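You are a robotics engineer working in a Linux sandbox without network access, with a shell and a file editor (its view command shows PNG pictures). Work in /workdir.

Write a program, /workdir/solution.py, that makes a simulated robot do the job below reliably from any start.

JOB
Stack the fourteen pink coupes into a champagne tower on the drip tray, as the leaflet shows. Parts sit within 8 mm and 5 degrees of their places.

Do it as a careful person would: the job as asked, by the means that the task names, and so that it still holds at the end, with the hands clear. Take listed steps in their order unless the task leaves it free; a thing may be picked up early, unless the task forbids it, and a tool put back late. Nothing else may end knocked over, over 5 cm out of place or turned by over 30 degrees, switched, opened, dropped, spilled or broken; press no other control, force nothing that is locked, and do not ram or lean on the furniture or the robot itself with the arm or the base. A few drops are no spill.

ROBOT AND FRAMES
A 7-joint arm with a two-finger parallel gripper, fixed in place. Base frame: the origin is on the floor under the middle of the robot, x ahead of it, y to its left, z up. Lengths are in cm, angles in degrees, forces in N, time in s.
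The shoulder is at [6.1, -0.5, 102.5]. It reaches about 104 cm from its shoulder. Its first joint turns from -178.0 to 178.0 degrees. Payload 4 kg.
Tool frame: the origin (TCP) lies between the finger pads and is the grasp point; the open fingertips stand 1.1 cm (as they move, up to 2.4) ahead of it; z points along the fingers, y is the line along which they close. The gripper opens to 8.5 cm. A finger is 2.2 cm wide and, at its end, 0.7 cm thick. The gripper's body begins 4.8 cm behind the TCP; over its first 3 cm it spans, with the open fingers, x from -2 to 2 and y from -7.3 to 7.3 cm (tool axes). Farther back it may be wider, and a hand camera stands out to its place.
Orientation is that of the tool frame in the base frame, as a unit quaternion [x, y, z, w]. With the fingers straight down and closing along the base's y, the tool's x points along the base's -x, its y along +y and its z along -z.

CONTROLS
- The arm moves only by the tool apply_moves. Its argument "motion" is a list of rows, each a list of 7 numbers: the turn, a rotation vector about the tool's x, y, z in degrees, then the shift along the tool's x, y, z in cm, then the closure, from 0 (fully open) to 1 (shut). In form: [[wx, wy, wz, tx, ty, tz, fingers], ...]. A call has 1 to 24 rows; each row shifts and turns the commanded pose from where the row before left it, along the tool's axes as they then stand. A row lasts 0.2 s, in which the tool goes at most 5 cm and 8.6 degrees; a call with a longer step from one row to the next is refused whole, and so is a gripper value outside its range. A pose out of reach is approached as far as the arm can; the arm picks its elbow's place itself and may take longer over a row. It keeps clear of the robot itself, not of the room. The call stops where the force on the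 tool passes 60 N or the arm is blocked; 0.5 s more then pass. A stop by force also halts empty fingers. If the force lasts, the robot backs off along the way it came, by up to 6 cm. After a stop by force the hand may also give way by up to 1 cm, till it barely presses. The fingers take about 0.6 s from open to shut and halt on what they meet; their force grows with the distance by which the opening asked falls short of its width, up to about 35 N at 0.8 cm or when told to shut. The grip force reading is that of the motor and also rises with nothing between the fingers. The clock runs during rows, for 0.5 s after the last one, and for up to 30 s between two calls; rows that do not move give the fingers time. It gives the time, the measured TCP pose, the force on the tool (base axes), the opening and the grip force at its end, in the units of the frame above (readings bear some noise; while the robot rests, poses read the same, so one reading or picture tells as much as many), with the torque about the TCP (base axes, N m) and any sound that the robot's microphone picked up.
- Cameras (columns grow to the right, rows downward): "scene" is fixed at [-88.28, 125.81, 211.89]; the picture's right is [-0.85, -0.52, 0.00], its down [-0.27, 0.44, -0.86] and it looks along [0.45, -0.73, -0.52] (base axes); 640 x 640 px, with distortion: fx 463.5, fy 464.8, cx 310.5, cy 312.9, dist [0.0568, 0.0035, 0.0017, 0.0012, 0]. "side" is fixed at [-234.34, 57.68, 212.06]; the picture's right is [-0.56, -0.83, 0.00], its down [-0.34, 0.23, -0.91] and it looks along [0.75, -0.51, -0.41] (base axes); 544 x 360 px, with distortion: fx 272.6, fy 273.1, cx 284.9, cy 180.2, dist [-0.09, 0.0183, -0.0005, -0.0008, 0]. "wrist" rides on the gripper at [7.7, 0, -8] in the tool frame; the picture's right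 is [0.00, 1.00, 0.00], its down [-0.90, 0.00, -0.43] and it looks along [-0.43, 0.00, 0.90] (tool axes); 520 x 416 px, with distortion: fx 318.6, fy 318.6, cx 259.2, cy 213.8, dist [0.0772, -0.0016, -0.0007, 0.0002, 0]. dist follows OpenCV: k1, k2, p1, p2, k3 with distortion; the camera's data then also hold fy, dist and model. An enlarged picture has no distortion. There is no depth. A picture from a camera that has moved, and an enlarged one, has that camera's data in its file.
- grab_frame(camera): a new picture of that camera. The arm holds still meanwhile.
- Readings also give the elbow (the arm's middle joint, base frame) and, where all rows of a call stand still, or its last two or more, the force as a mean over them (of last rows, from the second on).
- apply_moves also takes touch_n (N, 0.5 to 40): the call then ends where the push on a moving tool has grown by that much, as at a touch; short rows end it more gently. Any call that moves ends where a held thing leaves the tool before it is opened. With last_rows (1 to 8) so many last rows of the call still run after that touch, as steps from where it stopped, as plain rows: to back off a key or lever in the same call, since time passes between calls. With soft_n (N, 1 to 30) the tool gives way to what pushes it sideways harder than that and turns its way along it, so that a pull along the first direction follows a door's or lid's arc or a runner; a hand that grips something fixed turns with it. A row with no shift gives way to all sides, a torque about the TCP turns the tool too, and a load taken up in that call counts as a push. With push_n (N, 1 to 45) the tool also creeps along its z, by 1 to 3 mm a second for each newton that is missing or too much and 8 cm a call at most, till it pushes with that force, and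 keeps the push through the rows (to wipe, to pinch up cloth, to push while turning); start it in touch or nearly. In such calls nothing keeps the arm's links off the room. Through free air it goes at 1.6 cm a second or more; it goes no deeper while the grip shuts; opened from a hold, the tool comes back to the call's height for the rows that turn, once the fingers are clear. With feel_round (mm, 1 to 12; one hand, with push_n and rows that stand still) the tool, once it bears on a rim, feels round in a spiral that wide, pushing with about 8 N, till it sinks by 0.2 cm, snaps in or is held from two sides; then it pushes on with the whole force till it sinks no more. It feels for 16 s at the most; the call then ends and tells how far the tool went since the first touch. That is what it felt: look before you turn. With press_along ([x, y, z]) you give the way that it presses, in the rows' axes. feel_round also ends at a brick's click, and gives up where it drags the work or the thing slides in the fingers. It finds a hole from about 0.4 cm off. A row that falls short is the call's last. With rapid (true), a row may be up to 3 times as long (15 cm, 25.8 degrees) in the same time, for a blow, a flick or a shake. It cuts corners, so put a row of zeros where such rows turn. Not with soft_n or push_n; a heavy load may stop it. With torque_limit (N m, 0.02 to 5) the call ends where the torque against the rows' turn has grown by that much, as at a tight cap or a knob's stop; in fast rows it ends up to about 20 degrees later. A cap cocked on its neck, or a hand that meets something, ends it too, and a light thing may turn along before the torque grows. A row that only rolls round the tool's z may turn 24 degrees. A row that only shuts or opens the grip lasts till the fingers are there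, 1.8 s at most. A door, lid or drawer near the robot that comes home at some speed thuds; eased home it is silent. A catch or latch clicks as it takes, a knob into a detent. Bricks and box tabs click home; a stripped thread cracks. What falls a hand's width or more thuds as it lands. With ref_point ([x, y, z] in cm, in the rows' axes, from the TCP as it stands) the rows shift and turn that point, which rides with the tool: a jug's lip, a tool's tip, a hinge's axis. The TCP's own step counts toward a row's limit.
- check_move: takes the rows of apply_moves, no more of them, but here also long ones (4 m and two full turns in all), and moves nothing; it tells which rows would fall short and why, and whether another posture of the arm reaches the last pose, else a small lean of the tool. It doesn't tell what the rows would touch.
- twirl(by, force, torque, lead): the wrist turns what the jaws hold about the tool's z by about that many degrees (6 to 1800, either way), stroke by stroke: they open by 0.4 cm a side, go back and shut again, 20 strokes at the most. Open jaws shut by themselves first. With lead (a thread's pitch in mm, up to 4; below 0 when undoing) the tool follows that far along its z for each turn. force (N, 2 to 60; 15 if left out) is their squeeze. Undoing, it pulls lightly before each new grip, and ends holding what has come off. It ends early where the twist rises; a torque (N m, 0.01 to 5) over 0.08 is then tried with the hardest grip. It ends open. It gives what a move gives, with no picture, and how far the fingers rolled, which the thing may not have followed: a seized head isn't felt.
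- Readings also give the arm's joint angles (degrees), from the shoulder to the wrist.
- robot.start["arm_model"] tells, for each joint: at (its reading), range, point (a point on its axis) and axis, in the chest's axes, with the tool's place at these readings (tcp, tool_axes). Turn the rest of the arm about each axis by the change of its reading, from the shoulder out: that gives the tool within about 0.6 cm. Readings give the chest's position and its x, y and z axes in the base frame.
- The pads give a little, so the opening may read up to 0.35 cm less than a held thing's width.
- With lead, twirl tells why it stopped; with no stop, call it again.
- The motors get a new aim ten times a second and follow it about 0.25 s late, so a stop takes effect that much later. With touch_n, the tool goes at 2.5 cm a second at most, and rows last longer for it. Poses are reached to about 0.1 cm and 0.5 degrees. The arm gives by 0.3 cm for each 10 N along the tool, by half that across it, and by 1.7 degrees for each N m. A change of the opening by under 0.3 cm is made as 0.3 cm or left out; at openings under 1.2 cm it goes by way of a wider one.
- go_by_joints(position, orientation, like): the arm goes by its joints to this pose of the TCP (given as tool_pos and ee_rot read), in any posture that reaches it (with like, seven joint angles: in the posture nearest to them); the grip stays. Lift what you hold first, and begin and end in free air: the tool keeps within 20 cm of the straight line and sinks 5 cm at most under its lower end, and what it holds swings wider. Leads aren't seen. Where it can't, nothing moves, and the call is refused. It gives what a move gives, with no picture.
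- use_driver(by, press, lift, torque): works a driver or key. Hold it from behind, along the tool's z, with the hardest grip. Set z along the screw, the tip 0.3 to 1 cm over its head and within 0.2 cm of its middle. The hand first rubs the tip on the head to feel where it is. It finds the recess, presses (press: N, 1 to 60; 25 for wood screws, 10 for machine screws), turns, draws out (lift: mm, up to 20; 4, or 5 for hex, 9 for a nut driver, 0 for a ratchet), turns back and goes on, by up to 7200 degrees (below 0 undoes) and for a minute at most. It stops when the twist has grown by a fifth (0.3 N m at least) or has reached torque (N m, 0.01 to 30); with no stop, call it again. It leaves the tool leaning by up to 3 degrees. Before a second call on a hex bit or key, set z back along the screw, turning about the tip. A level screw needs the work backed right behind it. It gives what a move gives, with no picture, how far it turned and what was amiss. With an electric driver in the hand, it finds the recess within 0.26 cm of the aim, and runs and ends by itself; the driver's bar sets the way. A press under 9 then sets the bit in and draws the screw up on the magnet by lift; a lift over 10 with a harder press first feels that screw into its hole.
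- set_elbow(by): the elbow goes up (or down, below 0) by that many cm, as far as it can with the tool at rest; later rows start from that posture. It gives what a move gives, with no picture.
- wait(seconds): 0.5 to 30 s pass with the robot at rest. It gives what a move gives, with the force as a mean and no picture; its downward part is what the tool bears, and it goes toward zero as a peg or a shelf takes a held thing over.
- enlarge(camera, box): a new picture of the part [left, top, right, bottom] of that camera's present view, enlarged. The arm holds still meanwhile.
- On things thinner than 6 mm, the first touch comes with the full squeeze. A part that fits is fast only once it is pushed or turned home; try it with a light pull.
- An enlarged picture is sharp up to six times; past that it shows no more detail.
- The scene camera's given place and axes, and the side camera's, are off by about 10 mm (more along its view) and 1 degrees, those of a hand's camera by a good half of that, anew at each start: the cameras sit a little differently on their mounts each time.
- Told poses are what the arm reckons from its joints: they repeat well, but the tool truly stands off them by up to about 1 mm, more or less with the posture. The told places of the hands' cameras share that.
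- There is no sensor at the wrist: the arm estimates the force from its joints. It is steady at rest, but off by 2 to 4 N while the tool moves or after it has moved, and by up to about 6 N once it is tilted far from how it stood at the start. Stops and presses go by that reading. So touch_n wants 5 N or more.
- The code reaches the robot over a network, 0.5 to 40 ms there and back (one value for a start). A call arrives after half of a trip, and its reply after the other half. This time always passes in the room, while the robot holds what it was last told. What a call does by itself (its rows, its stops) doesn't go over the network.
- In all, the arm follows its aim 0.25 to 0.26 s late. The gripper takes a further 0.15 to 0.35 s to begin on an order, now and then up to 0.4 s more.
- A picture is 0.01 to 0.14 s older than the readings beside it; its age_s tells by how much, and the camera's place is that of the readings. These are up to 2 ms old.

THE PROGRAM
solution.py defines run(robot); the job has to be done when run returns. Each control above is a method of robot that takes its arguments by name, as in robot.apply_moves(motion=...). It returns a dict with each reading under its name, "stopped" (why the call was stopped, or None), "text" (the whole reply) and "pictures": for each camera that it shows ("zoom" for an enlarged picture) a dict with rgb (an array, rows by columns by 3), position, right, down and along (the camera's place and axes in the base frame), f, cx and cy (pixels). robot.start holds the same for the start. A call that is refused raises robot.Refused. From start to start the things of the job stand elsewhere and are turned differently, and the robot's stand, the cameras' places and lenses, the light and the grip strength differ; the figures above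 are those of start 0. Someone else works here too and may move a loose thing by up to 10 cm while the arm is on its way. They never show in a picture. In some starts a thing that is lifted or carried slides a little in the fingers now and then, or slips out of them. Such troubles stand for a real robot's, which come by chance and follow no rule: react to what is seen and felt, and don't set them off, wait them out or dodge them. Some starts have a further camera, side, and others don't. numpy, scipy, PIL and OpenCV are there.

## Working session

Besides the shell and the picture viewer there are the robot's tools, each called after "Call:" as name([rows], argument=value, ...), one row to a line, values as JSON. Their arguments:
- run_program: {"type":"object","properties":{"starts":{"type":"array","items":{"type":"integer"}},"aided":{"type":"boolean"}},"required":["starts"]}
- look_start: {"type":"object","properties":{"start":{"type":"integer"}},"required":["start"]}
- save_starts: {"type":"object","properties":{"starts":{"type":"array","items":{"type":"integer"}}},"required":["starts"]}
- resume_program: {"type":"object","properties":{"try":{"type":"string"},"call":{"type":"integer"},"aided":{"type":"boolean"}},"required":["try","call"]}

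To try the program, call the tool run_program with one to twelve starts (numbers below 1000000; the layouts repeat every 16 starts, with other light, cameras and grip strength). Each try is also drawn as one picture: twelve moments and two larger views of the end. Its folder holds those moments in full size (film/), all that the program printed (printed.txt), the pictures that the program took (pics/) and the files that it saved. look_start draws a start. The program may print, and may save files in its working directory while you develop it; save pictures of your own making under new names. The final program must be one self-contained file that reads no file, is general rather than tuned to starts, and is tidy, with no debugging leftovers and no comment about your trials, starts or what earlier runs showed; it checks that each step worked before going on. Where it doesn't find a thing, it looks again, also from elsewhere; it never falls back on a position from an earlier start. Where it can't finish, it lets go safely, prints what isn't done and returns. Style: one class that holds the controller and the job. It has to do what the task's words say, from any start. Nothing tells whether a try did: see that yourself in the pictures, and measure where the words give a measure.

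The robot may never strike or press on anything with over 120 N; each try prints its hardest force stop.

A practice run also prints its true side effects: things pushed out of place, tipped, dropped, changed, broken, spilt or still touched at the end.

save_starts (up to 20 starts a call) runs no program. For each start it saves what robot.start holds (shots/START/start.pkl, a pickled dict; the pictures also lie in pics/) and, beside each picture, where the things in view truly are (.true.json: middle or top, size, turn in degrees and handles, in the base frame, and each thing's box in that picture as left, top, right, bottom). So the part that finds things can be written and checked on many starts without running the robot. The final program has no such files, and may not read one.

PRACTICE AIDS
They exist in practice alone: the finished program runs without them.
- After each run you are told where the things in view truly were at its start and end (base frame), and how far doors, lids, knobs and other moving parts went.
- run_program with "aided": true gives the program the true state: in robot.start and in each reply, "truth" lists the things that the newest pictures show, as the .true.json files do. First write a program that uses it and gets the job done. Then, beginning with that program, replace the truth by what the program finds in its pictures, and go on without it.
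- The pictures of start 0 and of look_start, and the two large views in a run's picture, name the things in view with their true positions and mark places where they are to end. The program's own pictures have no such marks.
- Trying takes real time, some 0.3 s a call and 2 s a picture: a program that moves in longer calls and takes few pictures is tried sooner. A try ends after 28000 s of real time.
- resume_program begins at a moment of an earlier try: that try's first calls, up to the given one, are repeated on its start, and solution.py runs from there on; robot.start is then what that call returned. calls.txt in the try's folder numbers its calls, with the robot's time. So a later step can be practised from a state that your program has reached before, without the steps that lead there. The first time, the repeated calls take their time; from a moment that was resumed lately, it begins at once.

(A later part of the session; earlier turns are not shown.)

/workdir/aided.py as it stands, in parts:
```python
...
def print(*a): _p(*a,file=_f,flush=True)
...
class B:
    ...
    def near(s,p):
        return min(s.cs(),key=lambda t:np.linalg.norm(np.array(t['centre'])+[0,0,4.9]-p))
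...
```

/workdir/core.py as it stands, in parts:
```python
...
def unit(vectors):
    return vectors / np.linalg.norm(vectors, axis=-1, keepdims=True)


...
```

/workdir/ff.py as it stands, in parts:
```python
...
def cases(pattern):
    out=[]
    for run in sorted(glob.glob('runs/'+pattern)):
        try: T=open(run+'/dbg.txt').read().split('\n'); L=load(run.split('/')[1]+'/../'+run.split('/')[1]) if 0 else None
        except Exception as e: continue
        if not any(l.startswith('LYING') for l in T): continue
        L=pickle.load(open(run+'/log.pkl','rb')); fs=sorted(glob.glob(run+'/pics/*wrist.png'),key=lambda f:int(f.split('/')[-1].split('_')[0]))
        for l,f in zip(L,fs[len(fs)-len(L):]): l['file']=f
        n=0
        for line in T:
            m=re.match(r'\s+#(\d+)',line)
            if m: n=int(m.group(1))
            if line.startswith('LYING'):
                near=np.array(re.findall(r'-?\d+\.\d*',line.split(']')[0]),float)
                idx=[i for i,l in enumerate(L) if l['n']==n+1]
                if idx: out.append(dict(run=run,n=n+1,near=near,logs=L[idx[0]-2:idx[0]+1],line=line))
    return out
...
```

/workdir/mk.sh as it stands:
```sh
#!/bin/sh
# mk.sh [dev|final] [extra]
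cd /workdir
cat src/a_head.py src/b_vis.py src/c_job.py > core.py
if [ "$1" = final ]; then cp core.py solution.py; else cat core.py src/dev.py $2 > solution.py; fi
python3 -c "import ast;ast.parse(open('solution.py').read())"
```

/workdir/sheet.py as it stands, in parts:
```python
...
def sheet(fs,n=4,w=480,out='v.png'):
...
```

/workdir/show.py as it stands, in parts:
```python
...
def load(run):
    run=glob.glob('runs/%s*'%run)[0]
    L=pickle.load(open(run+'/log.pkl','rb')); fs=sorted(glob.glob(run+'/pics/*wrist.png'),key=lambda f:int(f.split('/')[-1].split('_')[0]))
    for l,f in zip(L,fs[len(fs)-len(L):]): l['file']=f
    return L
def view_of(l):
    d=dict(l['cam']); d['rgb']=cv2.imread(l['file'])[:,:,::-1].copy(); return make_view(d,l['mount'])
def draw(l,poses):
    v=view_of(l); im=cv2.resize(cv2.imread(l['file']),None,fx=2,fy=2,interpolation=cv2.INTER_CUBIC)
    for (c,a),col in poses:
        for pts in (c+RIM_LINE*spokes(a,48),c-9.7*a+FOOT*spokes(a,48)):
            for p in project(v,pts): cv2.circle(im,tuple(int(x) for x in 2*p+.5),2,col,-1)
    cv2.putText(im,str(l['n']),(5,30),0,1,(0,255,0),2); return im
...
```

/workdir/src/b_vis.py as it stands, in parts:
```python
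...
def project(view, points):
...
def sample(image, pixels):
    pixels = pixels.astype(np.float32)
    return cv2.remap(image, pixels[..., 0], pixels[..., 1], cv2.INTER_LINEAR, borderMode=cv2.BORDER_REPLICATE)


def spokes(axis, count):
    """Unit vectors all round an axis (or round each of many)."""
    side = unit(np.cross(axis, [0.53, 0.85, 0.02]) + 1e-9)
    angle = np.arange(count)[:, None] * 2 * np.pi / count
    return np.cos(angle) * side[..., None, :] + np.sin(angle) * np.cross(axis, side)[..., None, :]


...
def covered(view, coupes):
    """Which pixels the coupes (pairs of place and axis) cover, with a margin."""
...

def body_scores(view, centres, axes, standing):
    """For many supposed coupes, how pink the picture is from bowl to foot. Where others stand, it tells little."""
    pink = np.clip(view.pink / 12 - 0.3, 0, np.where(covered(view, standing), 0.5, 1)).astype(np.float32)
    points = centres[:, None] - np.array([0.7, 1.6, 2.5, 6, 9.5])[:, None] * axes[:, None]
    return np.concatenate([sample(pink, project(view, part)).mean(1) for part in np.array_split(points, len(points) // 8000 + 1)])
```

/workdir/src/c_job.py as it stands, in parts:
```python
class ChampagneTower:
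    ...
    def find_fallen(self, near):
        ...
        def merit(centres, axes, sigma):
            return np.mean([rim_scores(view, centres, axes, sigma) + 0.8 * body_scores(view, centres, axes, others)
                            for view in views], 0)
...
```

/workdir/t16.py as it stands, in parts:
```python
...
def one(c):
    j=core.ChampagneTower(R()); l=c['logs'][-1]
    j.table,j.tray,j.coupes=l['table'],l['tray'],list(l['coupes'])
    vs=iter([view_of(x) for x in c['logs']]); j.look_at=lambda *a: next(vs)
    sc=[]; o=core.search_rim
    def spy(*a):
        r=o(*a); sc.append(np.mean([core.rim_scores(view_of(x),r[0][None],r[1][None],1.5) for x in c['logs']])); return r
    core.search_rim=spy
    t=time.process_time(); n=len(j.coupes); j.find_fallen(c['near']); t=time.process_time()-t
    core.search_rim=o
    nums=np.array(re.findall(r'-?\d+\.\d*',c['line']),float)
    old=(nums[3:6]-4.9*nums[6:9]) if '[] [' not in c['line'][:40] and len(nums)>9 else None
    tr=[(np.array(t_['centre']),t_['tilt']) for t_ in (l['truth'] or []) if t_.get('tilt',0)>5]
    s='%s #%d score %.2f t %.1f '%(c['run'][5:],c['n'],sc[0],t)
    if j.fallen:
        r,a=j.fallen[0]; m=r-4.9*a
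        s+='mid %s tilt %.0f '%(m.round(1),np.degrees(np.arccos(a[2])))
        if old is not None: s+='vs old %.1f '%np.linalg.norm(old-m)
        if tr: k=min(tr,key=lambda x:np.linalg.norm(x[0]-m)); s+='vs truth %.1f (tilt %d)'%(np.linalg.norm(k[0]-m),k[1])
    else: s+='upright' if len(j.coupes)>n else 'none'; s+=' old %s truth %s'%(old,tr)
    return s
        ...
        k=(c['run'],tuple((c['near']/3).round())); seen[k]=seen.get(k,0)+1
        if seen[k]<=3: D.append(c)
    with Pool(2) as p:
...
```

```bash
cd /workdir && for s in 13; do echo "== $s"; awk '/FORCED/{f=1} f' runs/025_start$s/dbg.txt | grep -E "FORCED|LYING|=== step|UPSET|STRAYS|NOPICK|TOWER" | sed 's/np.float64//g; s/array//g' | cut -c1-200 | head -24; done; grep -B3 "fell short" runs/025_start17/dbg.txt | cut -c1-330
```

```text
== 13
FORCED DROP at [32.6, 38.87, 95.86]
UPSET a coupe slipped out of the fingers
TOWER [(3, 0.18), (2, 0.11), (4, 0.08), (5, 0.17), (1, 0.18), (0, 0.11)]
STRAYS []
TOWER [(3, 0.18), (2, 0.11), (0, 0.11), (5, 0.17), (1, 0.18), (4, 0.08)]
STRAYS []
TOWER [(2, 0.11), (3, 0.18), (1, 0.18), (0, 0.11), (4, 0.08), (5, 0.17)]
STRAYS []
=== step [64.58  6.88 83.87] -> [36.41 28.41 84.37] slot 6 lean 0 axis [0. 0. 1.] [0. 0. 1.] roll 0.00 turns [0, 0]
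=== step [58.75 -9.12 83.87] -> [41.97 22.11 84.37] slot 7 lean 0 axis [0. 0. 1.] [0. 0. 1.] roll -0.00 turns [0, -35]
=== step [21.29 49.84 83.87] -> [47.53 15.82 84.37] slot 8 lean 0 axis [0. 0. 1.] [0. 0. 1.] roll 0.00 turns [0, -25]
=== step [30.34 40.6  83.87] -> [48.63 33.6  94.17] slot 9 lean 0 axis [0. 0. 1.] [0. 0. 1.] roll 0.00 turns [0, 0]
=== step [47.75 33.69 94.17] -> [48.63 33.6  94.17] slot 9 lean 0 axis [0. 0. 1.] [0. 0. 1.] roll -0.00 turns [0, 0]
=== step [53.06  0.91 83.87] -> [54.19 27.31 94.17] slot 10 lean 0 axis [0. 0. 1.] [0. 0. 1.] roll 0.00 turns [0, -50]
=== step [12.8  41.06 83.87] -> [42.33 28.04 94.17] slot 11 lean 0 axis [0. 0. 1.] [0. 0. 1.] roll 0.00 turns [0, 0]
UPSET a coupe would not stand in its place
TOWER [(10, 0.2), (9, 0.16), (8, 0.03), (6, 0.14), (7, 0.19), (5, 0.16), (0, 0.1), (2, 0.11), (3, 0.19), (4, 0.08), (1, 0.17)]
STRAYS [[43.0, 28.0, 78.0]]
LYING [43.   28.01 77.57] [(([35.83, 21.52, 79.43]), ([-0.73, -0.63,  0.26]))] [(([39.41, 24.61, 78.13]), (74.660616796854))] [([48.1, 27.7, 74.8], 0), ([41.8, 28.7, 89.2], 180), ([36.3, 28.6, 79.4], 
=== step [47.55 15.8  84.37] -> [33.23 51.22 83.87] slot 0 lean 0 axis [0. 0. 1.] [0. 0. 1.] roll 0.00 turns [-25, 0]
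=== step [21.53 31.86 83.87] -> [18.06 56.74 83.87] slot 3 lean 0 axis [0. 0. 1.] [0. 0. 1.] roll 0.00 turns [0, 0]
=== step [48.72 33.73 94.17] -> [63.68  6.07 83.87] slot 5 lean 0 axis [0. 0. 1.] [0. 0. 1.] roll 0.00 turns [-60, 0]
=== step [42.75 34.15 84.37] -> [ 63.12 -10.06  83.87] slot 8 lean 0 axis [0. 0. 1.] [0. 0. 1.] roll 0.00 turns [40, 0]
NOPICK [42.79 34.17 84.37]
      #305 apply t 566.2 [43.11, 26.36, 97.92] q [  12   30  -36   86 -164  -73   72] F [-1.1, 0.4, 0.8] w 7.76 26.0  
   HELD UNSEEN [0. 0. 0.] tilt [ 30.68 -48.21] rim [43.37 25.96 98.12] share 0.18/0.83 foot 0.12
      #307 apply t 572.6 [52.82, 27.18, 97.98] q [   2   75 -114   63 -102 -117  175] F [-0.5, 3.0, 0.7] w 7.76 26.2  ['out of reach, approached as far as the arm can: row 20 (row 20: joint 6, 7 at its end (1 is at the shoulder); short by 0.4 cm and 4.0 degrees)']
UPSET the arm fell short of a pose
```

```bash
cd /workdir && for f in runs/0{0,1,2}*/dbg.txt; do grep -n "row .*left the tool" $f | while IFS= read -r l; do n=${l%%:*}; echo "$f $(echo "$l" | sed 's/q \[.*stopped//' | cut -c1-100) | step $(head -$n $f | grep -c '=== step') grip: $(head -$((n-1)) $f | grep -E ' w 7\.[0-9]+ ' | tail -2 | sed 's/q \[.*//' | tr -s ' ' | tr '\n' ' ')"; done; done | cut -c1-260; grep -c SLID runs/02[134]*/dbg.txt | tr '\n' ' ' | sed 's#runs/##g; s#/dbg.txt##g'
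```

```text
runs/007_start9/dbg.txt 233:arc t 299.6 [15.  40.6 94.4] err [ 0.03 -0.07 -0.36] [ 0.1 -0.1  0.1]  in row 5: the held thing  | step 0 grip: arc t 288.1 [39.5 25.6 93.1] err [ 0.02 -0.01 0.35] [ 0.1 -0.1 0.1]  grip t 298.2 [15. 40.8 82.8] err [0.01 0.02 0.04] [
runs/011_start10/dbg.txt 73:      #86 apply t 160.5 [80.13, -17.49, 89.85]  in row 8: the held thing left the tool; the comma | step 4 grip:  #73 apply t 141.5 [50.72, 29.8, 82.42]   #85 apply t 158.5 [80.06, -17.47, 81.81]  
runs/011_start10/dbg.txt 157:      #182 apply t 318.0 [48.89, 49.57, 92.09]  in row 10: the held thing left the tool; the com | step 8 grip:  #169 apply t 301.3 [38.58, 30.25, 81.97]   #181 apply t 315.6 [48.9, 49.63, 81.55]  
runs/011_start11/dbg.txt 313:      #338 apply t 575.6 [22.02, 31.17, 92.17]  in row 11: the held thing left the tool; the com | step 16 grip:  #326 apply t 560.0 [21.98, 31.18, 85.51]   #327 apply t 562.3 [21.97, 31.22, 84.55]  
runs/015_start26/dbg.txt 184:      #202 apply t 358.7 [64.59, -11.8, 93.77]  in row 12: the held thing left the tool; the com | step 9 grip:  #189 apply t 341.1 [38.37, 18.31, 82.14]   #201 apply t 356.1 [64.52, -11.83, 81.5]  
runs/019_start8/dbg.txt 320:      #359 apply t 802.6 [44.51, -25.73, 87.16]  in row 6: the held thing left the tool; the com | step 13 grip:  #346 apply t 786.3 [36.38, 3.0, 82.06]   #358 apply t 801.0 [44.52, -25.69, 81.4]  
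runs/019_start8/dbg.txt 426:      #477 apply t 998.3 [33.03, -12.59, 95.04]  in row 13: the held thing left the tool; the co | step 18 grip:  #464 apply t 980.1 [40.51, 7.24, 91.98]   #476 apply t 995.2 [32.98, -12.58, 81.58]  
runs/021_start36/dbg.txt 107:      #120 apply t 222.2 [31.78, 54.77, 89.66]  in row 8: the held thing left the tool; the comm | step 5 grip:  #107 apply t 206.5 [32.64, 37.43, 82.14]   #119 apply t 220.2 [31.76, 54.78, 81.54]  
runs/021_start42/dbg.txt 247:      #268 apply t 463.6 [29.93, 39.88, 87.91]  in row 7: the held thing left the tool; the comm | step 13 grip:  #255 apply t 446.8 [50.45, 24.02, 91.72]   #267 apply t 461.8 [29.92, 39.93, 81.63]  
runs/023_start44/dbg.txt 70:      #81 apply t 155.1 [57.84, -23.51, 95.81]  in row 14: the held thing left the tool; the comm | step 3 grip:  #78 apply t 148.5 [53.52, -51.66, 81.47]   #79 apply t 152.0 [53.53, -51.71, 95.7]  
runs/023_start44/dbg.txt 107:      #128 apply t 238.5 [69.08, -22.47, 90.33]  in row 8: the held thing left the tool; the com | step 4 grip:  #79 apply t 152.0 [53.53, -51.71, 95.7]   #127 apply t 236.6 [69.13, -22.53, 82.57]  
runs/024_start6/dbg.txt 283:      #311 apply t 548.5 [13.83, 42.07, 94.46]  in row 13: the held thing left the tool; the com | step 13 grip:  #298 apply t 531.0 [42.76, 35.76, 92.09]   #310 apply t 545.7 [13.8, 42.06, 81.53]  
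runs/024_start7/dbg.txt 312:      #340 apply t 579.3 [31.04, 11.38, 88.2]  in row 7: the held thing left the tool; the comma | step 15 grip:  #327 apply t 562.3 [43.44, -15.08, 91.48]   #339 apply t 577.4 [31.08, 11.36, 81.56]  
021_start32:0 021_start33:0 021_start34:0 021_start35:1 021_start36:1 021_start37:0 021_start38:0 021_start39:0 021_start40:0 021_start41:1 021_start42:1 021_start43:0 023_start44:1 023_start45:0 023_start46:0 023_start47:1 023_start48:0 023_start49:1 023_start50:0 023_start51:0 023_start52:0 023_start53:0 023_start54:2 023_start55:0 024_start0:0 024_start1:0 024_start10:0 024_start11:0 024_start2:2 024_start3:1 024_start4:1 024_start5:0 024_start6:0 024_start7:1 024_start8:0 024_start9:1 
```

```bash
cd /workdir && python3 - <<'E'
from ff import *
C=cases('025_start16'); c=C[0]; L=load('025_start16'); ims=[]
nums=np.array(re.findall(r'-?\d+\.\d*',c['line']),float); pose=(nums[3:6],unit(nums[6:9]))
i=[k for k,l in enumerate(L) if l['n']==c['n']][0]
c2=C[1]; picks=[l for l in L if c['n']<l['n']<c2['n'] and l['tag'][-1]=='pick']
print([l['n'] for l in picks], c['near'])
for l in L[i-2:i+1]+picks[-1:]: ims.append(draw(l,[(pose,(0,255,0))]))
sheet(ims,2,640)
E
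```

```text
[160, 162, 180, 182, 200] [36.  27.  77.5]
```

View /workdir/v.png

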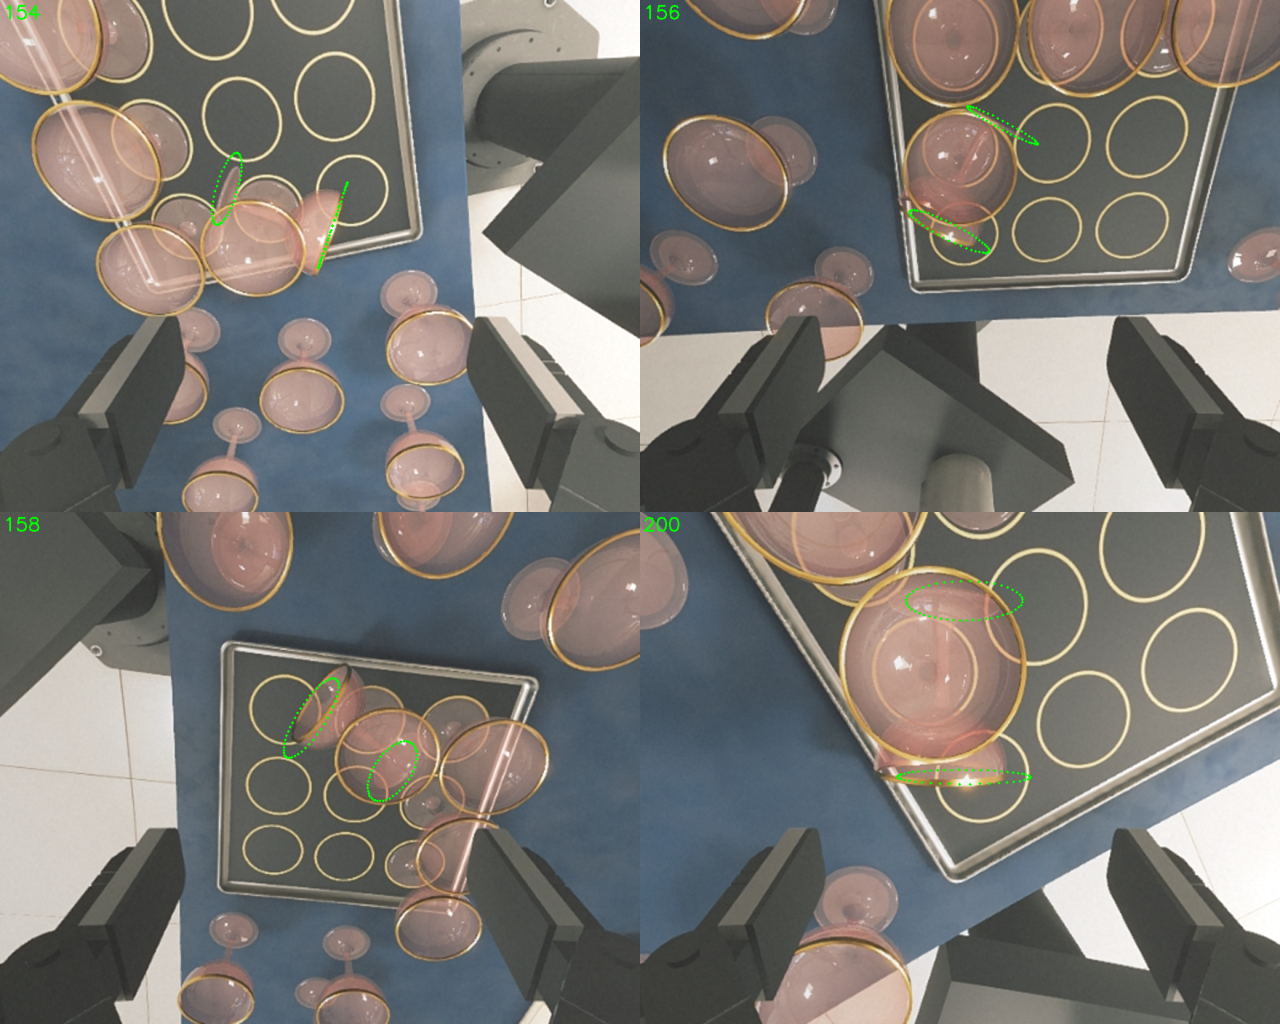

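```bash
cd /workdir && python3 - <<'E'
p='src/b_vis.py'; s=open(p).read()
a=s.index("def body_scores(")
s=s[:a]+'''def body_scores(view, centres, axes, standing):
    """For many supposed coupes, how pink the picture is from bowl to foot. Where others stand, it tells little."""
    pink = np.clip(view.pink / 12 - 0.3, 0, np.where(covered(view, standing), 0.5, 1)).astype(np.float32)
    points = np.hstack([(centres - down * axes)[:, None] + radius * spokes(axes, count)
                        for down, radius, count in ((0.6, 3.7, 8), (2.4, 2.9, 6), (6, 0, 2), (9.6, 2.7, 6))])
    return np.concatenate([sample(pink, project(view, part)).mean(1) for part in np.array_split(points, 20)])


'''
open(p,'w').write(s)
p='ff.py'; s=open(p).read()
s=s.replace("logs=L[idx[0]-2:idx[0]+1]","logs=L[idx[0]-2-(run>='runs/025' and 48<np.hypot(near[0]-6,near[1])<62):idx[0]+1]")
open(p,'w').write(s)
p='t16.py'; s=open(p).read()
s=s.replace("vs=iter([view_of(x) for x in c['logs']]); j.look_at=lambda *a: next(vs)","vs=iter([view_of(x) for x in c['logs']*2]); j.look_at=lambda *a: next(vs)").replace("seen[k]<=3","seen[k]<=2")
open(p,'w').write(s)
E
cp src/c_job.py /tmp/c.py; for lam in 0.8 1.5; do sed "s#+ 0.8 \* body#+ $lam * body#" /tmp/c.py > src/c_job.py; ./mk.sh dev; echo "== $lam"; python3 t16.py '02[3-5]*' > /tmp/o.txt; wc -l < /tmp/o.txt; awk '{for(i=1;i<=NF;i++){if($i=="old"&&$(i-1)=="vs"&&$(i+1)>0.45)f=1; if($i=="truth"&&$(i-1)=="vs"&&$(i+1)>0.65)f=1; if($i=="none")f=1; if($i=="upright")f=1}; if(f)print; f=0}' /tmp/o.txt | cut -c1-105; done; cp /tmp/c.py src/c_job.py
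```

```text
== 0.8
53
023_start49 #45 score 0.98 t 4.6 upright old None truth []
024_start1 #43 score 0.95 t 4.4 upright old None truth []
024_start4 #179 score 0.60 t 4.3 mid [53.9  2.9 78.4] tilt 92 vs old 0.2 vs truth 1.1 (tilt 85)
024_start6 #356 score 0.33 t 4.6 mid [20.7 43.4 78.1] tilt 79 vs old 10.3 vs truth 0.2 (tilt 80)
024_start6 #404 score 0.30 t 4.3 mid [20.8 43.3 77.9] tilt 79 vs old 10.2 vs truth 0.1 (tilt 80)
024_start9 #254 score 0.49 t 6.3 mid [62.1 -4.  78.3] tilt 91 vs old 0.5 vs truth 1.0 (tilt 85)
025_start13 #455 score 0.28 t 3.7 mid [45.8 29.  79.3] tilt 64 vs old 7.8 vs truth 10.7 (tilt 180)
025_start13 #929 score 0.40 t 4.0 mid [39.3 24.8 78.2] tilt 74 vs old 0.4 vs truth 12.1 (tilt 180)
025_start13 #3267 score 0.30 t 3.8 mid [40.  24.4 77.9] tilt 93 vs old 2.1 vs truth 12.6 (tilt 180)
025_start15 #360 score 0.08 t 4.2 none old None truth []
025_start15 #394 score 0.06 t 4.4 none old None truth []
025_start15 #664 score 0.00 t 4.3 none old None truth []
025_start15 #955 score -0.00 t 4.3 none old None truth []
025_start16 #158 score 0.45 t 4.3 mid [38.7 29.5 77.8] tilt 81 vs old 1.7 vs truth 0.3 (tilt 85)
025_start16 #239 score 0.44 t 4.2 mid [38.8 29.5 78. ] tilt 82 vs old 1.4 vs truth 0.2 (tilt 85)
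025_start17 #44 score 0.96 t 4.7 upright old None truth []
025_start6 #286 score 0.08 t 5.9 none old None truth [(array([22.6, 52.5, 78.9]), 180)]
025_start6 #322 score 0.09 t 5.9 none old None truth [(array([22.6, 52.5, 78.9]), 180)]
025_start6 #356 score 0.09 t 5.9 none old None truth [(array([22.6, 52.5, 78.9]), 180)]
025_start6 #456 score 0.08 t 5.7 none old None truth [(array([22.6, 52.5, 78.9]), 180)]
== 1.5
53
023_start44 #120 score 0.52 t 4.5 mid [ 68.3 -25.3  77. ] tilt 81 vs old 0.5 
023_start49 #45 score 0.99 t 4.5 upright old None truth []
024_start1 #43 score 0.98 t 4.5 upright old None truth []
024_start4 #179 score 0.60 t 4.1 mid [54.   2.7 78.3] tilt 92 vs old 0.0 vs truth 1.0 (tilt 85)
024_start6 #356 score 0.32 t 4.4 mid [20.8 43.4 78. ] tilt 79 vs old 10.2 vs truth 0.2 (tilt 80)
024_start6 #404 score 0.31 t 4.5 mid [20.8 43.4 77.9] tilt 79 vs old 10.2 vs truth 0.1 (tilt 80)
025_start13 #455 score 0.29 t 4.5 mid [45.7 31.4 79.9] tilt 102 vs old 9.4 vs truth 10.5 (tilt 180)
025_start13 #929 score 0.37 t 4.7 mid [39.3 25.1 79. ] tilt 75 vs old 0.5 vs truth 11.3 (tilt 180)
025_start13 #3267 score 0.31 t 4.6 mid [40.  24.4 77.4] tilt 93 vs old 2.0 vs truth 13.1 (tilt 180)
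025_start15 #360 score 0.03 t 5.1 none old None truth []
025_start15 #394 score 0.08 t 5.0 none old None truth []
025_start15 #664 score 0.00 t 4.9 none old None truth []
025_start15 #955 score -0.00 t 4.8 none old None truth []
025_start16 #158 score 0.44 t 4.6 mid [38.9 29.5 78.3] tilt 83 vs old 1.4 vs truth 0.4 (tilt 85)
025_start16 #239 score 0.43 t 4.4 mid [38.9 29.5 78.3] tilt 83 vs old 1.3 vs truth 0.4 (tilt 85)
025_start17 #44 score 0.96 t 4.7 upright old None truth []
025_start6 #286 score 0.09 t 6.1 none old None truth [(array([22.6, 52.5, 78.9]), 180)]
025_start6 #322 score 0.09 t 6.0 none old None truth [(array([22.6, 52.5, 78.9]), 180)]
025_start6 #356 score 0.09 t 6.1 none old None truth [(array([22.6, 52.5, 78.9]), 180)]
025_start6 #456 score 0.09 t 6.3 none old None truth [(array([22.6, 52.5, 78.9]), 180)]
```

```bash
cd /workdir && ls && cat mk.sh && wc -l src/*.py keep/*.py && cat src/a_head.py
```

```text
aided.py
b1.py
b2.py
b3.py
b4.py
b5.py
b6.py
base.py
core.py
data.py
ev.py
ff.py
held.pkl
ih.py
keep
kin.py
mk.sh
mounts.pkl
off.py
ov.py
ov_scene.png
ov_wrist.png
pics
res.py
runs
sheet.py
shots
show.py
solution.py
src
start0
t1.py
t10.py
t11.py
t12.py
t13.py
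t14.py
t15.py
t16.py
t17.py
t18.py
t2.py
t3.py
t4.py
t5.py
t6.py
t7.py
t8.py
t9.py
v.png
vis.py
#!/bin/sh
# mk.sh [dev|final] [extra]
cd /workdir
cat src/a_head.py src/b_vis.py src/c_job.py > core.py
if [ "$1" = final ]; then cp core.py solution.py; else cat core.py src/dev.py $2 > solution.py; fi
python3 -c "import ast;ast.parse(open('solution.py').read())"
   105 src/a_head.py
   201 src/b_vis.py
   753 src/c_job.py
    64 src/dev.py
    20 src/extra.py
   847 keep/v1.py
  1013 keep/v2.py
  3003 total
"""Stacks fourteen coupes into a 9-4-1 champagne tower on the drip tray.

The wrist camera finds the gold rims of the coupes and the gold rings of the tray. Each coupe is
taken from above by the outside of its bowl, measured again in the hand and set down by touch.
One that has fallen over is stood up again. A coupe's place is the middle of its rim, and its axis
points from the foot to the rim. Lengths are in cm, angles in degrees.
"""
from contextlib import suppress
from functools import partial
from itertools import product
from types import SimpleNamespace

import cv2
import numpy as np
from scipy.ndimage import maximum_filter
from scipy.optimize import least_squares
from scipy.spatial.transform import Rotation

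UP = np.array([0.0, 0.0, 1.0])

# The coupes, the tray and the leaflet.
COUNT = 14
HEIGHT = 9.8
BOWL = 4.0              # outer radius of the bowl
FOOT = 3.22             # radius of the foot
RIM_LINE = 3.9          # radius of the gold line on the rim
LYING = 85.5            # tilt of a coupe that lies on its side
RING = 3.39             # radius of the gold rings on the tray
PITCH = 8.4             # from ring to ring
TRAY_HALF = 14.5
TRAY_FLOOR, RING_TOP, TRAY_EDGE, LEAFLET_TOP = 0.5, 0.58, 1.6, 26.5    # over the table
GRID = np.array([[row, column] for row in (1, 0, -1) for column in (1, 0, -1)])
# The leaflet's order: back row, middle row, front row, second tier, top. In pitches and tiers.
SLOTS = np.vstack([np.c_[GRID, np.zeros(9)],
                   [[row, column, 1] for row in (0.5, -0.5) for column in (0.5, -0.5)], [[0, 0, 2]]])
SEATED = 0.4            # a coupe that stands farther from its slot is set again
SEATED_BELOW = 0.62     # the same for one that bears others
PATIENCE = 8            # setbacks in a row after which the job is given up

# The robot.
UPPER_ARM, FOREARM, HAND = 42.0, 31.4, 31.0
STRETCH = (28.0, 71.5)  # usable distances from the shoulder to the wrist's middle
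WRIST_BEND, WRIST_TURN = 112, 140
CAMERA = np.array([7.7, 0.0, -8.0])
OPEN, SHUT_ON_BOWL = 0.0, 0.24
BOWL_WIDTHS = (7.1, 8.3)    # openings that tell of a bowl between the fingers
# Angles between the fingers and a coupe's axis: those with which it can be stood on the table,
# and those with which a lying one can only be laid elsewhere.
LEANS = (0, 10, 18, 26, 34, 42, 50, 58, 66)
LYING_LEANS = (85, -85, 70, 100, -100, -70, 115, -55)
# Points on the outside of the open hand and its camera, in the tool's frame.
HULL = np.array([[x * half, side * y, z]
                 for half, y, z in ((1.1, 4.3, 1.25), (1.1, 5.0, 1.25), (1.1, 5.15, 0), (1.1, 5.6, -1),
                                    (1.1, 6.1, -2), (1.4, 7.0, -3.2), (2.0, 5.0, -2.85), (2.0, 7.3, -4.5),
                                    (2.0, 3.0, -4.8), (2.0, 6.5, -8), (3.8, 3.0, -8), (4.5, 3.0, -14),
                                    (4.0, 4.0, -19), (4.0, 4.0, -25), (5.0, 6.0, -31))
                 for x in (-1, 0, 1) for side in (-1, 1)]
                + [[x, y, -6.5] for x in (6, 10) for y in (-4, 0, 4)])


def rotation(vector):
    return Rotation.from_rotvec(vector).as_matrix()


def turn_of(matrix):
    return Rotation.from_matrix(matrix).as_rotvec()


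def unit(vectors):
    return vectors / np.linalg.norm(vectors, axis=-1, keepdims=True)


def swing(a, b):
    """The least rotation that takes one unit vector to another."""
    return Rotation.from_quat(np.r_[np.cross(a, b), 1 + a @ b]).as_matrix()


def heading(degrees):
    return np.array([np.cos(np.radians(degrees)), np.sin(np.radians(degrees)), 0.0])


def tilted(yaw, tilt):
    """The unit vector that leans from upright towards yaw."""
    return np.sin(np.radians(tilt)) * heading(yaw) + np.cos(np.radians(tilt)) * UP


def bearing(vector):
    return np.degrees(np.arctan2(vector[1], vector[0]))


def wrapped(degrees, period=360):
    return (degrees + period / 2) % period - period / 2


def apart(a, b):
    """Level distance between places."""
    return np.linalg.norm((np.asarray(a) - b)[..., :2], axis=-1)


def attitude(yaw, lean):
    """Tool axes: fingers down and leaning towards yaw, which is also the camera's side."""
    x, z = tilted(yaw, 90 - lean), tilted(yaw, 180 - lean)
    return np.array([x, np.cross(z, x), z]).T
```

```bash
cd /workdir && cat src/b_vis.py
```

```text
def make_view(picture, mount):
    rgb = picture["rgb"].astype(np.float32)
    view = SimpleNamespace(
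        told_place=np.array(picture["position"], float),
        told_axes=Rotation.from_matrix(np.array([picture[k] for k in ("right", "down", "along")]).T).as_matrix(),
        focal=np.array([picture["f"], picture.get("fy", picture["f"])]),
        middle=np.array([picture["cx"], picture["cy"]]),
        dist=np.array(picture.get("dist", np.zeros(5)), float),
        size=np.array(rgb.shape[1::-1]), rgb=rgb,
        gold=rgb @ np.float32([0, 1.25, -1]),
        pink=cv2.GaussianBlur(rgb @ np.float32([1, -1.5, 0.5]), (0, 0), 0.8))
    return mounted(view, mount)


def mounted(view, mount):
    view.place = view.told_place + view.told_axes @ mount[:3]
    view.axes = view.told_axes @ rotation(mount[3:])
    return view


def project(view, points):
    local = (points - view.place) @ view.axes
    depth = np.maximum(local[..., 2], 1e-3)
    x, y = np.clip(local[..., 0] / depth, -2, 2), np.clip(local[..., 1] / depth, -2, 2)
    k1, k2, p1, p2, k3 = view.dist
    r2 = x * x + y * y
    gain = np.maximum(1 + r2 * (k1 + r2 * (k2 + r2 * k3)), 0.7)
    u = x * gain + 2 * p1 * x * y + p2 * (r2 + 2 * x * x)
    v = y * gain + 2 * p2 * x * y + p1 * (r2 + 2 * y * y)
    return np.stack([u, v], -1) * view.focal + view.middle


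def inside(view, pixels, margin=2):
    return np.all((pixels >= margin) & (pixels <= view.size - 1 - margin), axis=-1)


def sample(image, pixels):
    pixels = pixels.astype(np.float32)
    return cv2.remap(image, pixels[..., 0], pixels[..., 1], cv2.INTER_LINEAR, borderMode=cv2.BORDER_REPLICATE)


def spokes(axis, count):
    """Unit vectors all round an axis (or round each of many)."""
    side = unit(np.cross(axis, [0.53, 0.85, 0.02]) + 1e-9)
    angle = np.arange(count)[:, None] * 2 * np.pi / count
    return np.cos(angle) * side[..., None, :] + np.sin(angle) * np.cross(axis, side)[..., None, :]


def ridges(image, sigma, level):
    """How line-like each pixel is (0..1), times the cosine and sine of twice its normal's angle."""
    smooth = cv2.GaussianBlur(image, (0, 0), sigma)
    xx, yy, xy = (cv2.Sobel(smooth, cv2.CV_32F, *order, ksize=3) * sigma ** 2 / 4 for order in ((2, 0), (0, 2), (1, 1)))
    spread = np.hypot(xx - yy, 2 * xy) + 1e-6
    strength = np.minimum(spread, (spread - xx - yy) / 2)
    weight = np.clip(strength / level - 0.3, 0, 1)
    return weight * (yy - xx) / spread, -2 * weight * xy / spread


def level_circles(view, z, radius, least=0.4, step=0.12):
    """Gold circles of that radius in the level plane z: rows of x, y, z, score, best first."""
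    half = 0.5 * view.size / view.focal
    corners = np.array([[a * half[0], b * half[1], 1] for a in (-1, 1) for b in (-1, 1)]) @ view.axes.T
    drop = view.place[2] - z
    if drop < 3:
        return np.zeros((0, 4))
    spots = view.place[:2] + corners[:, :2] * drop / np.maximum(-corners[:, 2:], 0.2)
    span = min(1.5 * drop + 4, 48)
    low = np.maximum(spots.min(0), view.place[:2] - span) - 2
    high = np.minimum(spots.max(0), view.place[:2] + span) + 2
    xs, ys = np.meshgrid(np.arange(low[0], high[0], step), np.arange(low[1], high[1], step))
    pixels = project(view, np.stack([xs, ys, np.full_like(xs, z)], -1))
    seen = inside(view, pixels, 4).astype(np.float32)
    flat = sample(cv2.GaussianBlur(view.gold, (0, 0), max(0.5, 0.4 * step * view.focal[0] / drop)), pixels)
    cos2, sin2 = ridges(flat, 1.4, 4.0)
    n = int(radius / step) + 3
    dx, dy = np.meshgrid(np.arange(-n, n + 1), np.arange(-n, n + 1))
    band = np.exp(-0.5 * ((np.hypot(dx, dy) - radius / step) / 0.6) ** 2)
    band, angle = band / band.sum(), 2 * np.arctan2(dy, dx)
    score = sum(cv2.filter2D(part * seen, -1, (band * wave).astype(np.float32), borderType=cv2.BORDER_CONSTANT)
                for part, wave in ((cos2, np.cos(angle)), (sin2, np.sin(angle))))
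    rows, cols = np.nonzero((score >= least) & (score == maximum_filter(score, int(4 / step))))
    found = np.c_[xs[rows, cols], ys[rows, cols], np.full(len(rows), z), score[rows, cols]]
    return found[np.argsort(-found[:, 3])]


def trace(view, centre, axis, radius, reach, count=96):
    """Where the gold line lies beside a supposed circle: pixels, normals, and which of them hold."""
    out = spokes(axis, count)
    pixels = project(view, centre + radius * out)
    along = np.roll(pixels, -1, 0) - np.roll(pixels, 1, 0)
    pace = np.linalg.norm(along, axis=1) / 2 + 1e-6
    along = along / (2 * pace[:, None])
    normal = along[:, ::-1] * [1, -1]
    width = np.abs(np.sum((project(view, centre + (radius + 0.26) * out) - pixels) * normal, 1))
    grain = np.maximum(width, 2.6) / 6
    n = int(np.ceil(6 * reach))
    ticks = np.arange(-n - 7, n + 8)
    line = pixels[:, None] + normal[:, None] * (grain[:, None] * ticks)[..., None]
    profile = np.mean([sample(view.gold, line + (along * pace[:, None] * s)[:, None]) for s in (-0.33, 0, 0.33)], 0)
    profile = cv2.GaussianBlur(profile, (5, 1), 1.2)
    peak, left, right = profile[:, 6:-6], profile[:, :-12], profile[:, 12:]
    response = peak - (left + right) / 2
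    merit = (response - 0.3 * np.abs(left - right))[:, 1:-1] * (1 - 0.4 * (np.arange(-n, n + 1) / n) ** 2)
    rows, best = np.arange(count), merit.argmax(1) + 1
    best = np.clip(best + np.argmax([response[rows, best + k] for k in (-1, 0, 1)], 0) - 1, 1, 2 * n + 1)
    a, b, c = (response[rows, best + k] for k in (-1, 0, 1))
    offset = (best - n - 1 + np.clip(0.5 * (a - c) / np.minimum(a - 2 * b + c, -1e-6), -1, 1)) * grain
    seen = inside(view, line[:, n + 1]) & inside(view, line[:, n + 13])
    return pixels + normal * offset[:, None], normal, seen & (merit.max(1) > 7), seen, 6 * grain


def fit_circle(view, centre, axis, radius, free, reaches=(2.0, 1.0, 0.7)):
    """Fits a circle to the gold line. free: how loosely x, y, z, two tilts and the radius are known."""
    free = np.array(free, float)
    side = spokes(axis, 4)[:2]
    def circle(x):
        x = x * free
        return centre + x[:3], unit(axis + x[3:5] @ side), radius + x[5]
    x = np.zeros(6)
    for reach in reaches:
        target, normal, good, seen, width = trace(view, *circle(x), reach)
        def misses(x):
            c, a, r = circle(x)
            return np.sum((project(view, c + r * spokes(a, len(target))) - target) * normal, 1) / width
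        for scale in np.geomspace(0.4 * reach, 0.12, 4):
            miss = misses(x)
            slope = np.array([misses(x + 1e-3 * e) - miss for e in np.eye(6)]).T / 1e-3
            weight = good / (1 + (miss / scale) ** 2) ** 2 / 0.12 ** 2
            x = x - np.linalg.solve(slope.T * weight @ slope + np.eye(6), slope.T * weight @ miss + x)
    hit = good & (np.abs(misses(x)) < 0.25)
    c, a, r = circle(x)
    return SimpleNamespace(centre=c, axis=a, radius=r, share=hit.mean(), seen=seen.mean(), hit=hit, target=target)


def rim_scores(view, centres, axes, sigma):
    """For many supposed rims, how much of each runs along a gold line in the picture."""
    cos2, sin2 = ridges(view.gold, sigma, 6.0)
    scores = []
    for first in range(0, len(centres), 8000):
        part = slice(first, first + 8000)
        pixels = project(view, centres[part, None] + RIM_LINE * spokes(axes[part], 48))
        along = np.roll(pixels, -1, 1) - np.roll(pixels, 1, 1)
        angle, seen = 2 * np.arctan2(along[..., 0], -along[..., 1]), inside(view, pixels)
        match = sample(cos2, pixels) * np.cos(angle) + sample(sin2, pixels) * np.sin(angle)
        scores.append(np.sum(match * seen, 1) / np.maximum(seen.sum(1), 24))
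    return np.concatenate(scores)


def fit_foot(view, centre, axis, span, bias=0.0):
    """The coupe's axis, within span of the given one, whose foot best fits a pink disc; and that fit (0..1)."""
    ticks = np.linspace(-span, span, 25)
    tilts = np.stack(np.meshgrid(ticks, ticks), -1).reshape(-1, 2)
    axes = unit(axis + tilts @ spokes(axis, 4)[:2])
    feet, out = (centre - (HEIGHT - 0.1) * axes)[:, None], spokes(axes, 64)
    within, beyond = (sample(view.pink, project(view, feet + (FOOT + edge) * out)) for edge in (-0.08, 0.08))
    scores = np.tanh((within - beyond) / 3).mean(1)
    best = np.argmax(scores - bias * np.minimum(np.linalg.norm(tilts, axis=1) / 0.05, 1))
    return axes[best], scores[best]


def fit_coupe(view, centre, axis):
    """Fits a coupe that is about there. The rim gives its place; only a clearly seen foot changes its tilt."""
    shifting = (0.4, 0.4, 0.5, 0, 0, 0)
    fit = fit_circle(view, centre, axis, RIM_LINE, shifting)
    for span, bias in ((0.14, 0.2), (0.03, 0), (0.015, 0)):
        axis, foot = fit_foot(view, fit.centre, fit.axis, span, bias)
        if foot < 0.5:
            break
        fit = fit_circle(view, fit.centre, axis, RIM_LINE, shifting)
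    return SimpleNamespace(centre=fit.centre, axis=fit.axis, rim=fit.share / max(fit.seen, 0.4), foot=foot)


def search_rim(merit, centres, axes, swinging=True):
    """Of many supposed rims, the one of most merit once the likeliest have been varied."""
    noise = np.random.default_rng(0)
    for sigma, spread in ((2.5, 0.25), (2.0, 0.15), (1.5, 0.08), (1.5, 0)):
        best = np.repeat(np.argsort(-merit(centres, axes, sigma))[:150], 30)
        centres = noise.normal(centres[best], spread)
        axes = unit(noise.normal(axes[best], swinging * spread / BOWL))
    return centres[0], axes[0]


def covered(view, coupes):
    """Which pixels the coupes (pairs of place and axis) cover, with a margin."""
    mask = np.zeros(view.pink.shape, np.uint8)
    for rim, axis in coupes:
        for part in (((0, 4.6), (2.6, 3.8), (4.6, 1.2)), ((4, 1), (HEIGHT, 1)), ((HEIGHT - 1, 1), (HEIGHT, 3.8))):
            points = np.vstack([rim - down * axis + radius * spokes(axis, 16) for down, radius in part])
            if np.all((points - view.place) @ view.axes[:, 2] > 1):
                cv2.fillConvexPoly(mask, cv2.convexHull(project(view, points).astype(np.int32)), 1)
    return mask


def body_scores(view, centres, axes, standing):
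    """For many supposed coupes, how pink the picture is from bowl to foot. Where others stand, it tells little."""
    pink = np.clip(view.pink / 12 - 0.3, 0, np.where(covered(view, standing), 0.5, 1)).astype(np.float32)
    points = np.hstack([(centres - down * axes)[:, None] + radius * spokes(axes, count)
                        for down, radius, count in ((0.6, 3.7, 8), (2.4, 2.9, 6), (6, 0, 2), (9.6, 2.7, 6))])
    return np.concatenate([sample(pink, project(view, part)).mean(1) for part in np.array_split(points, 20)])
```

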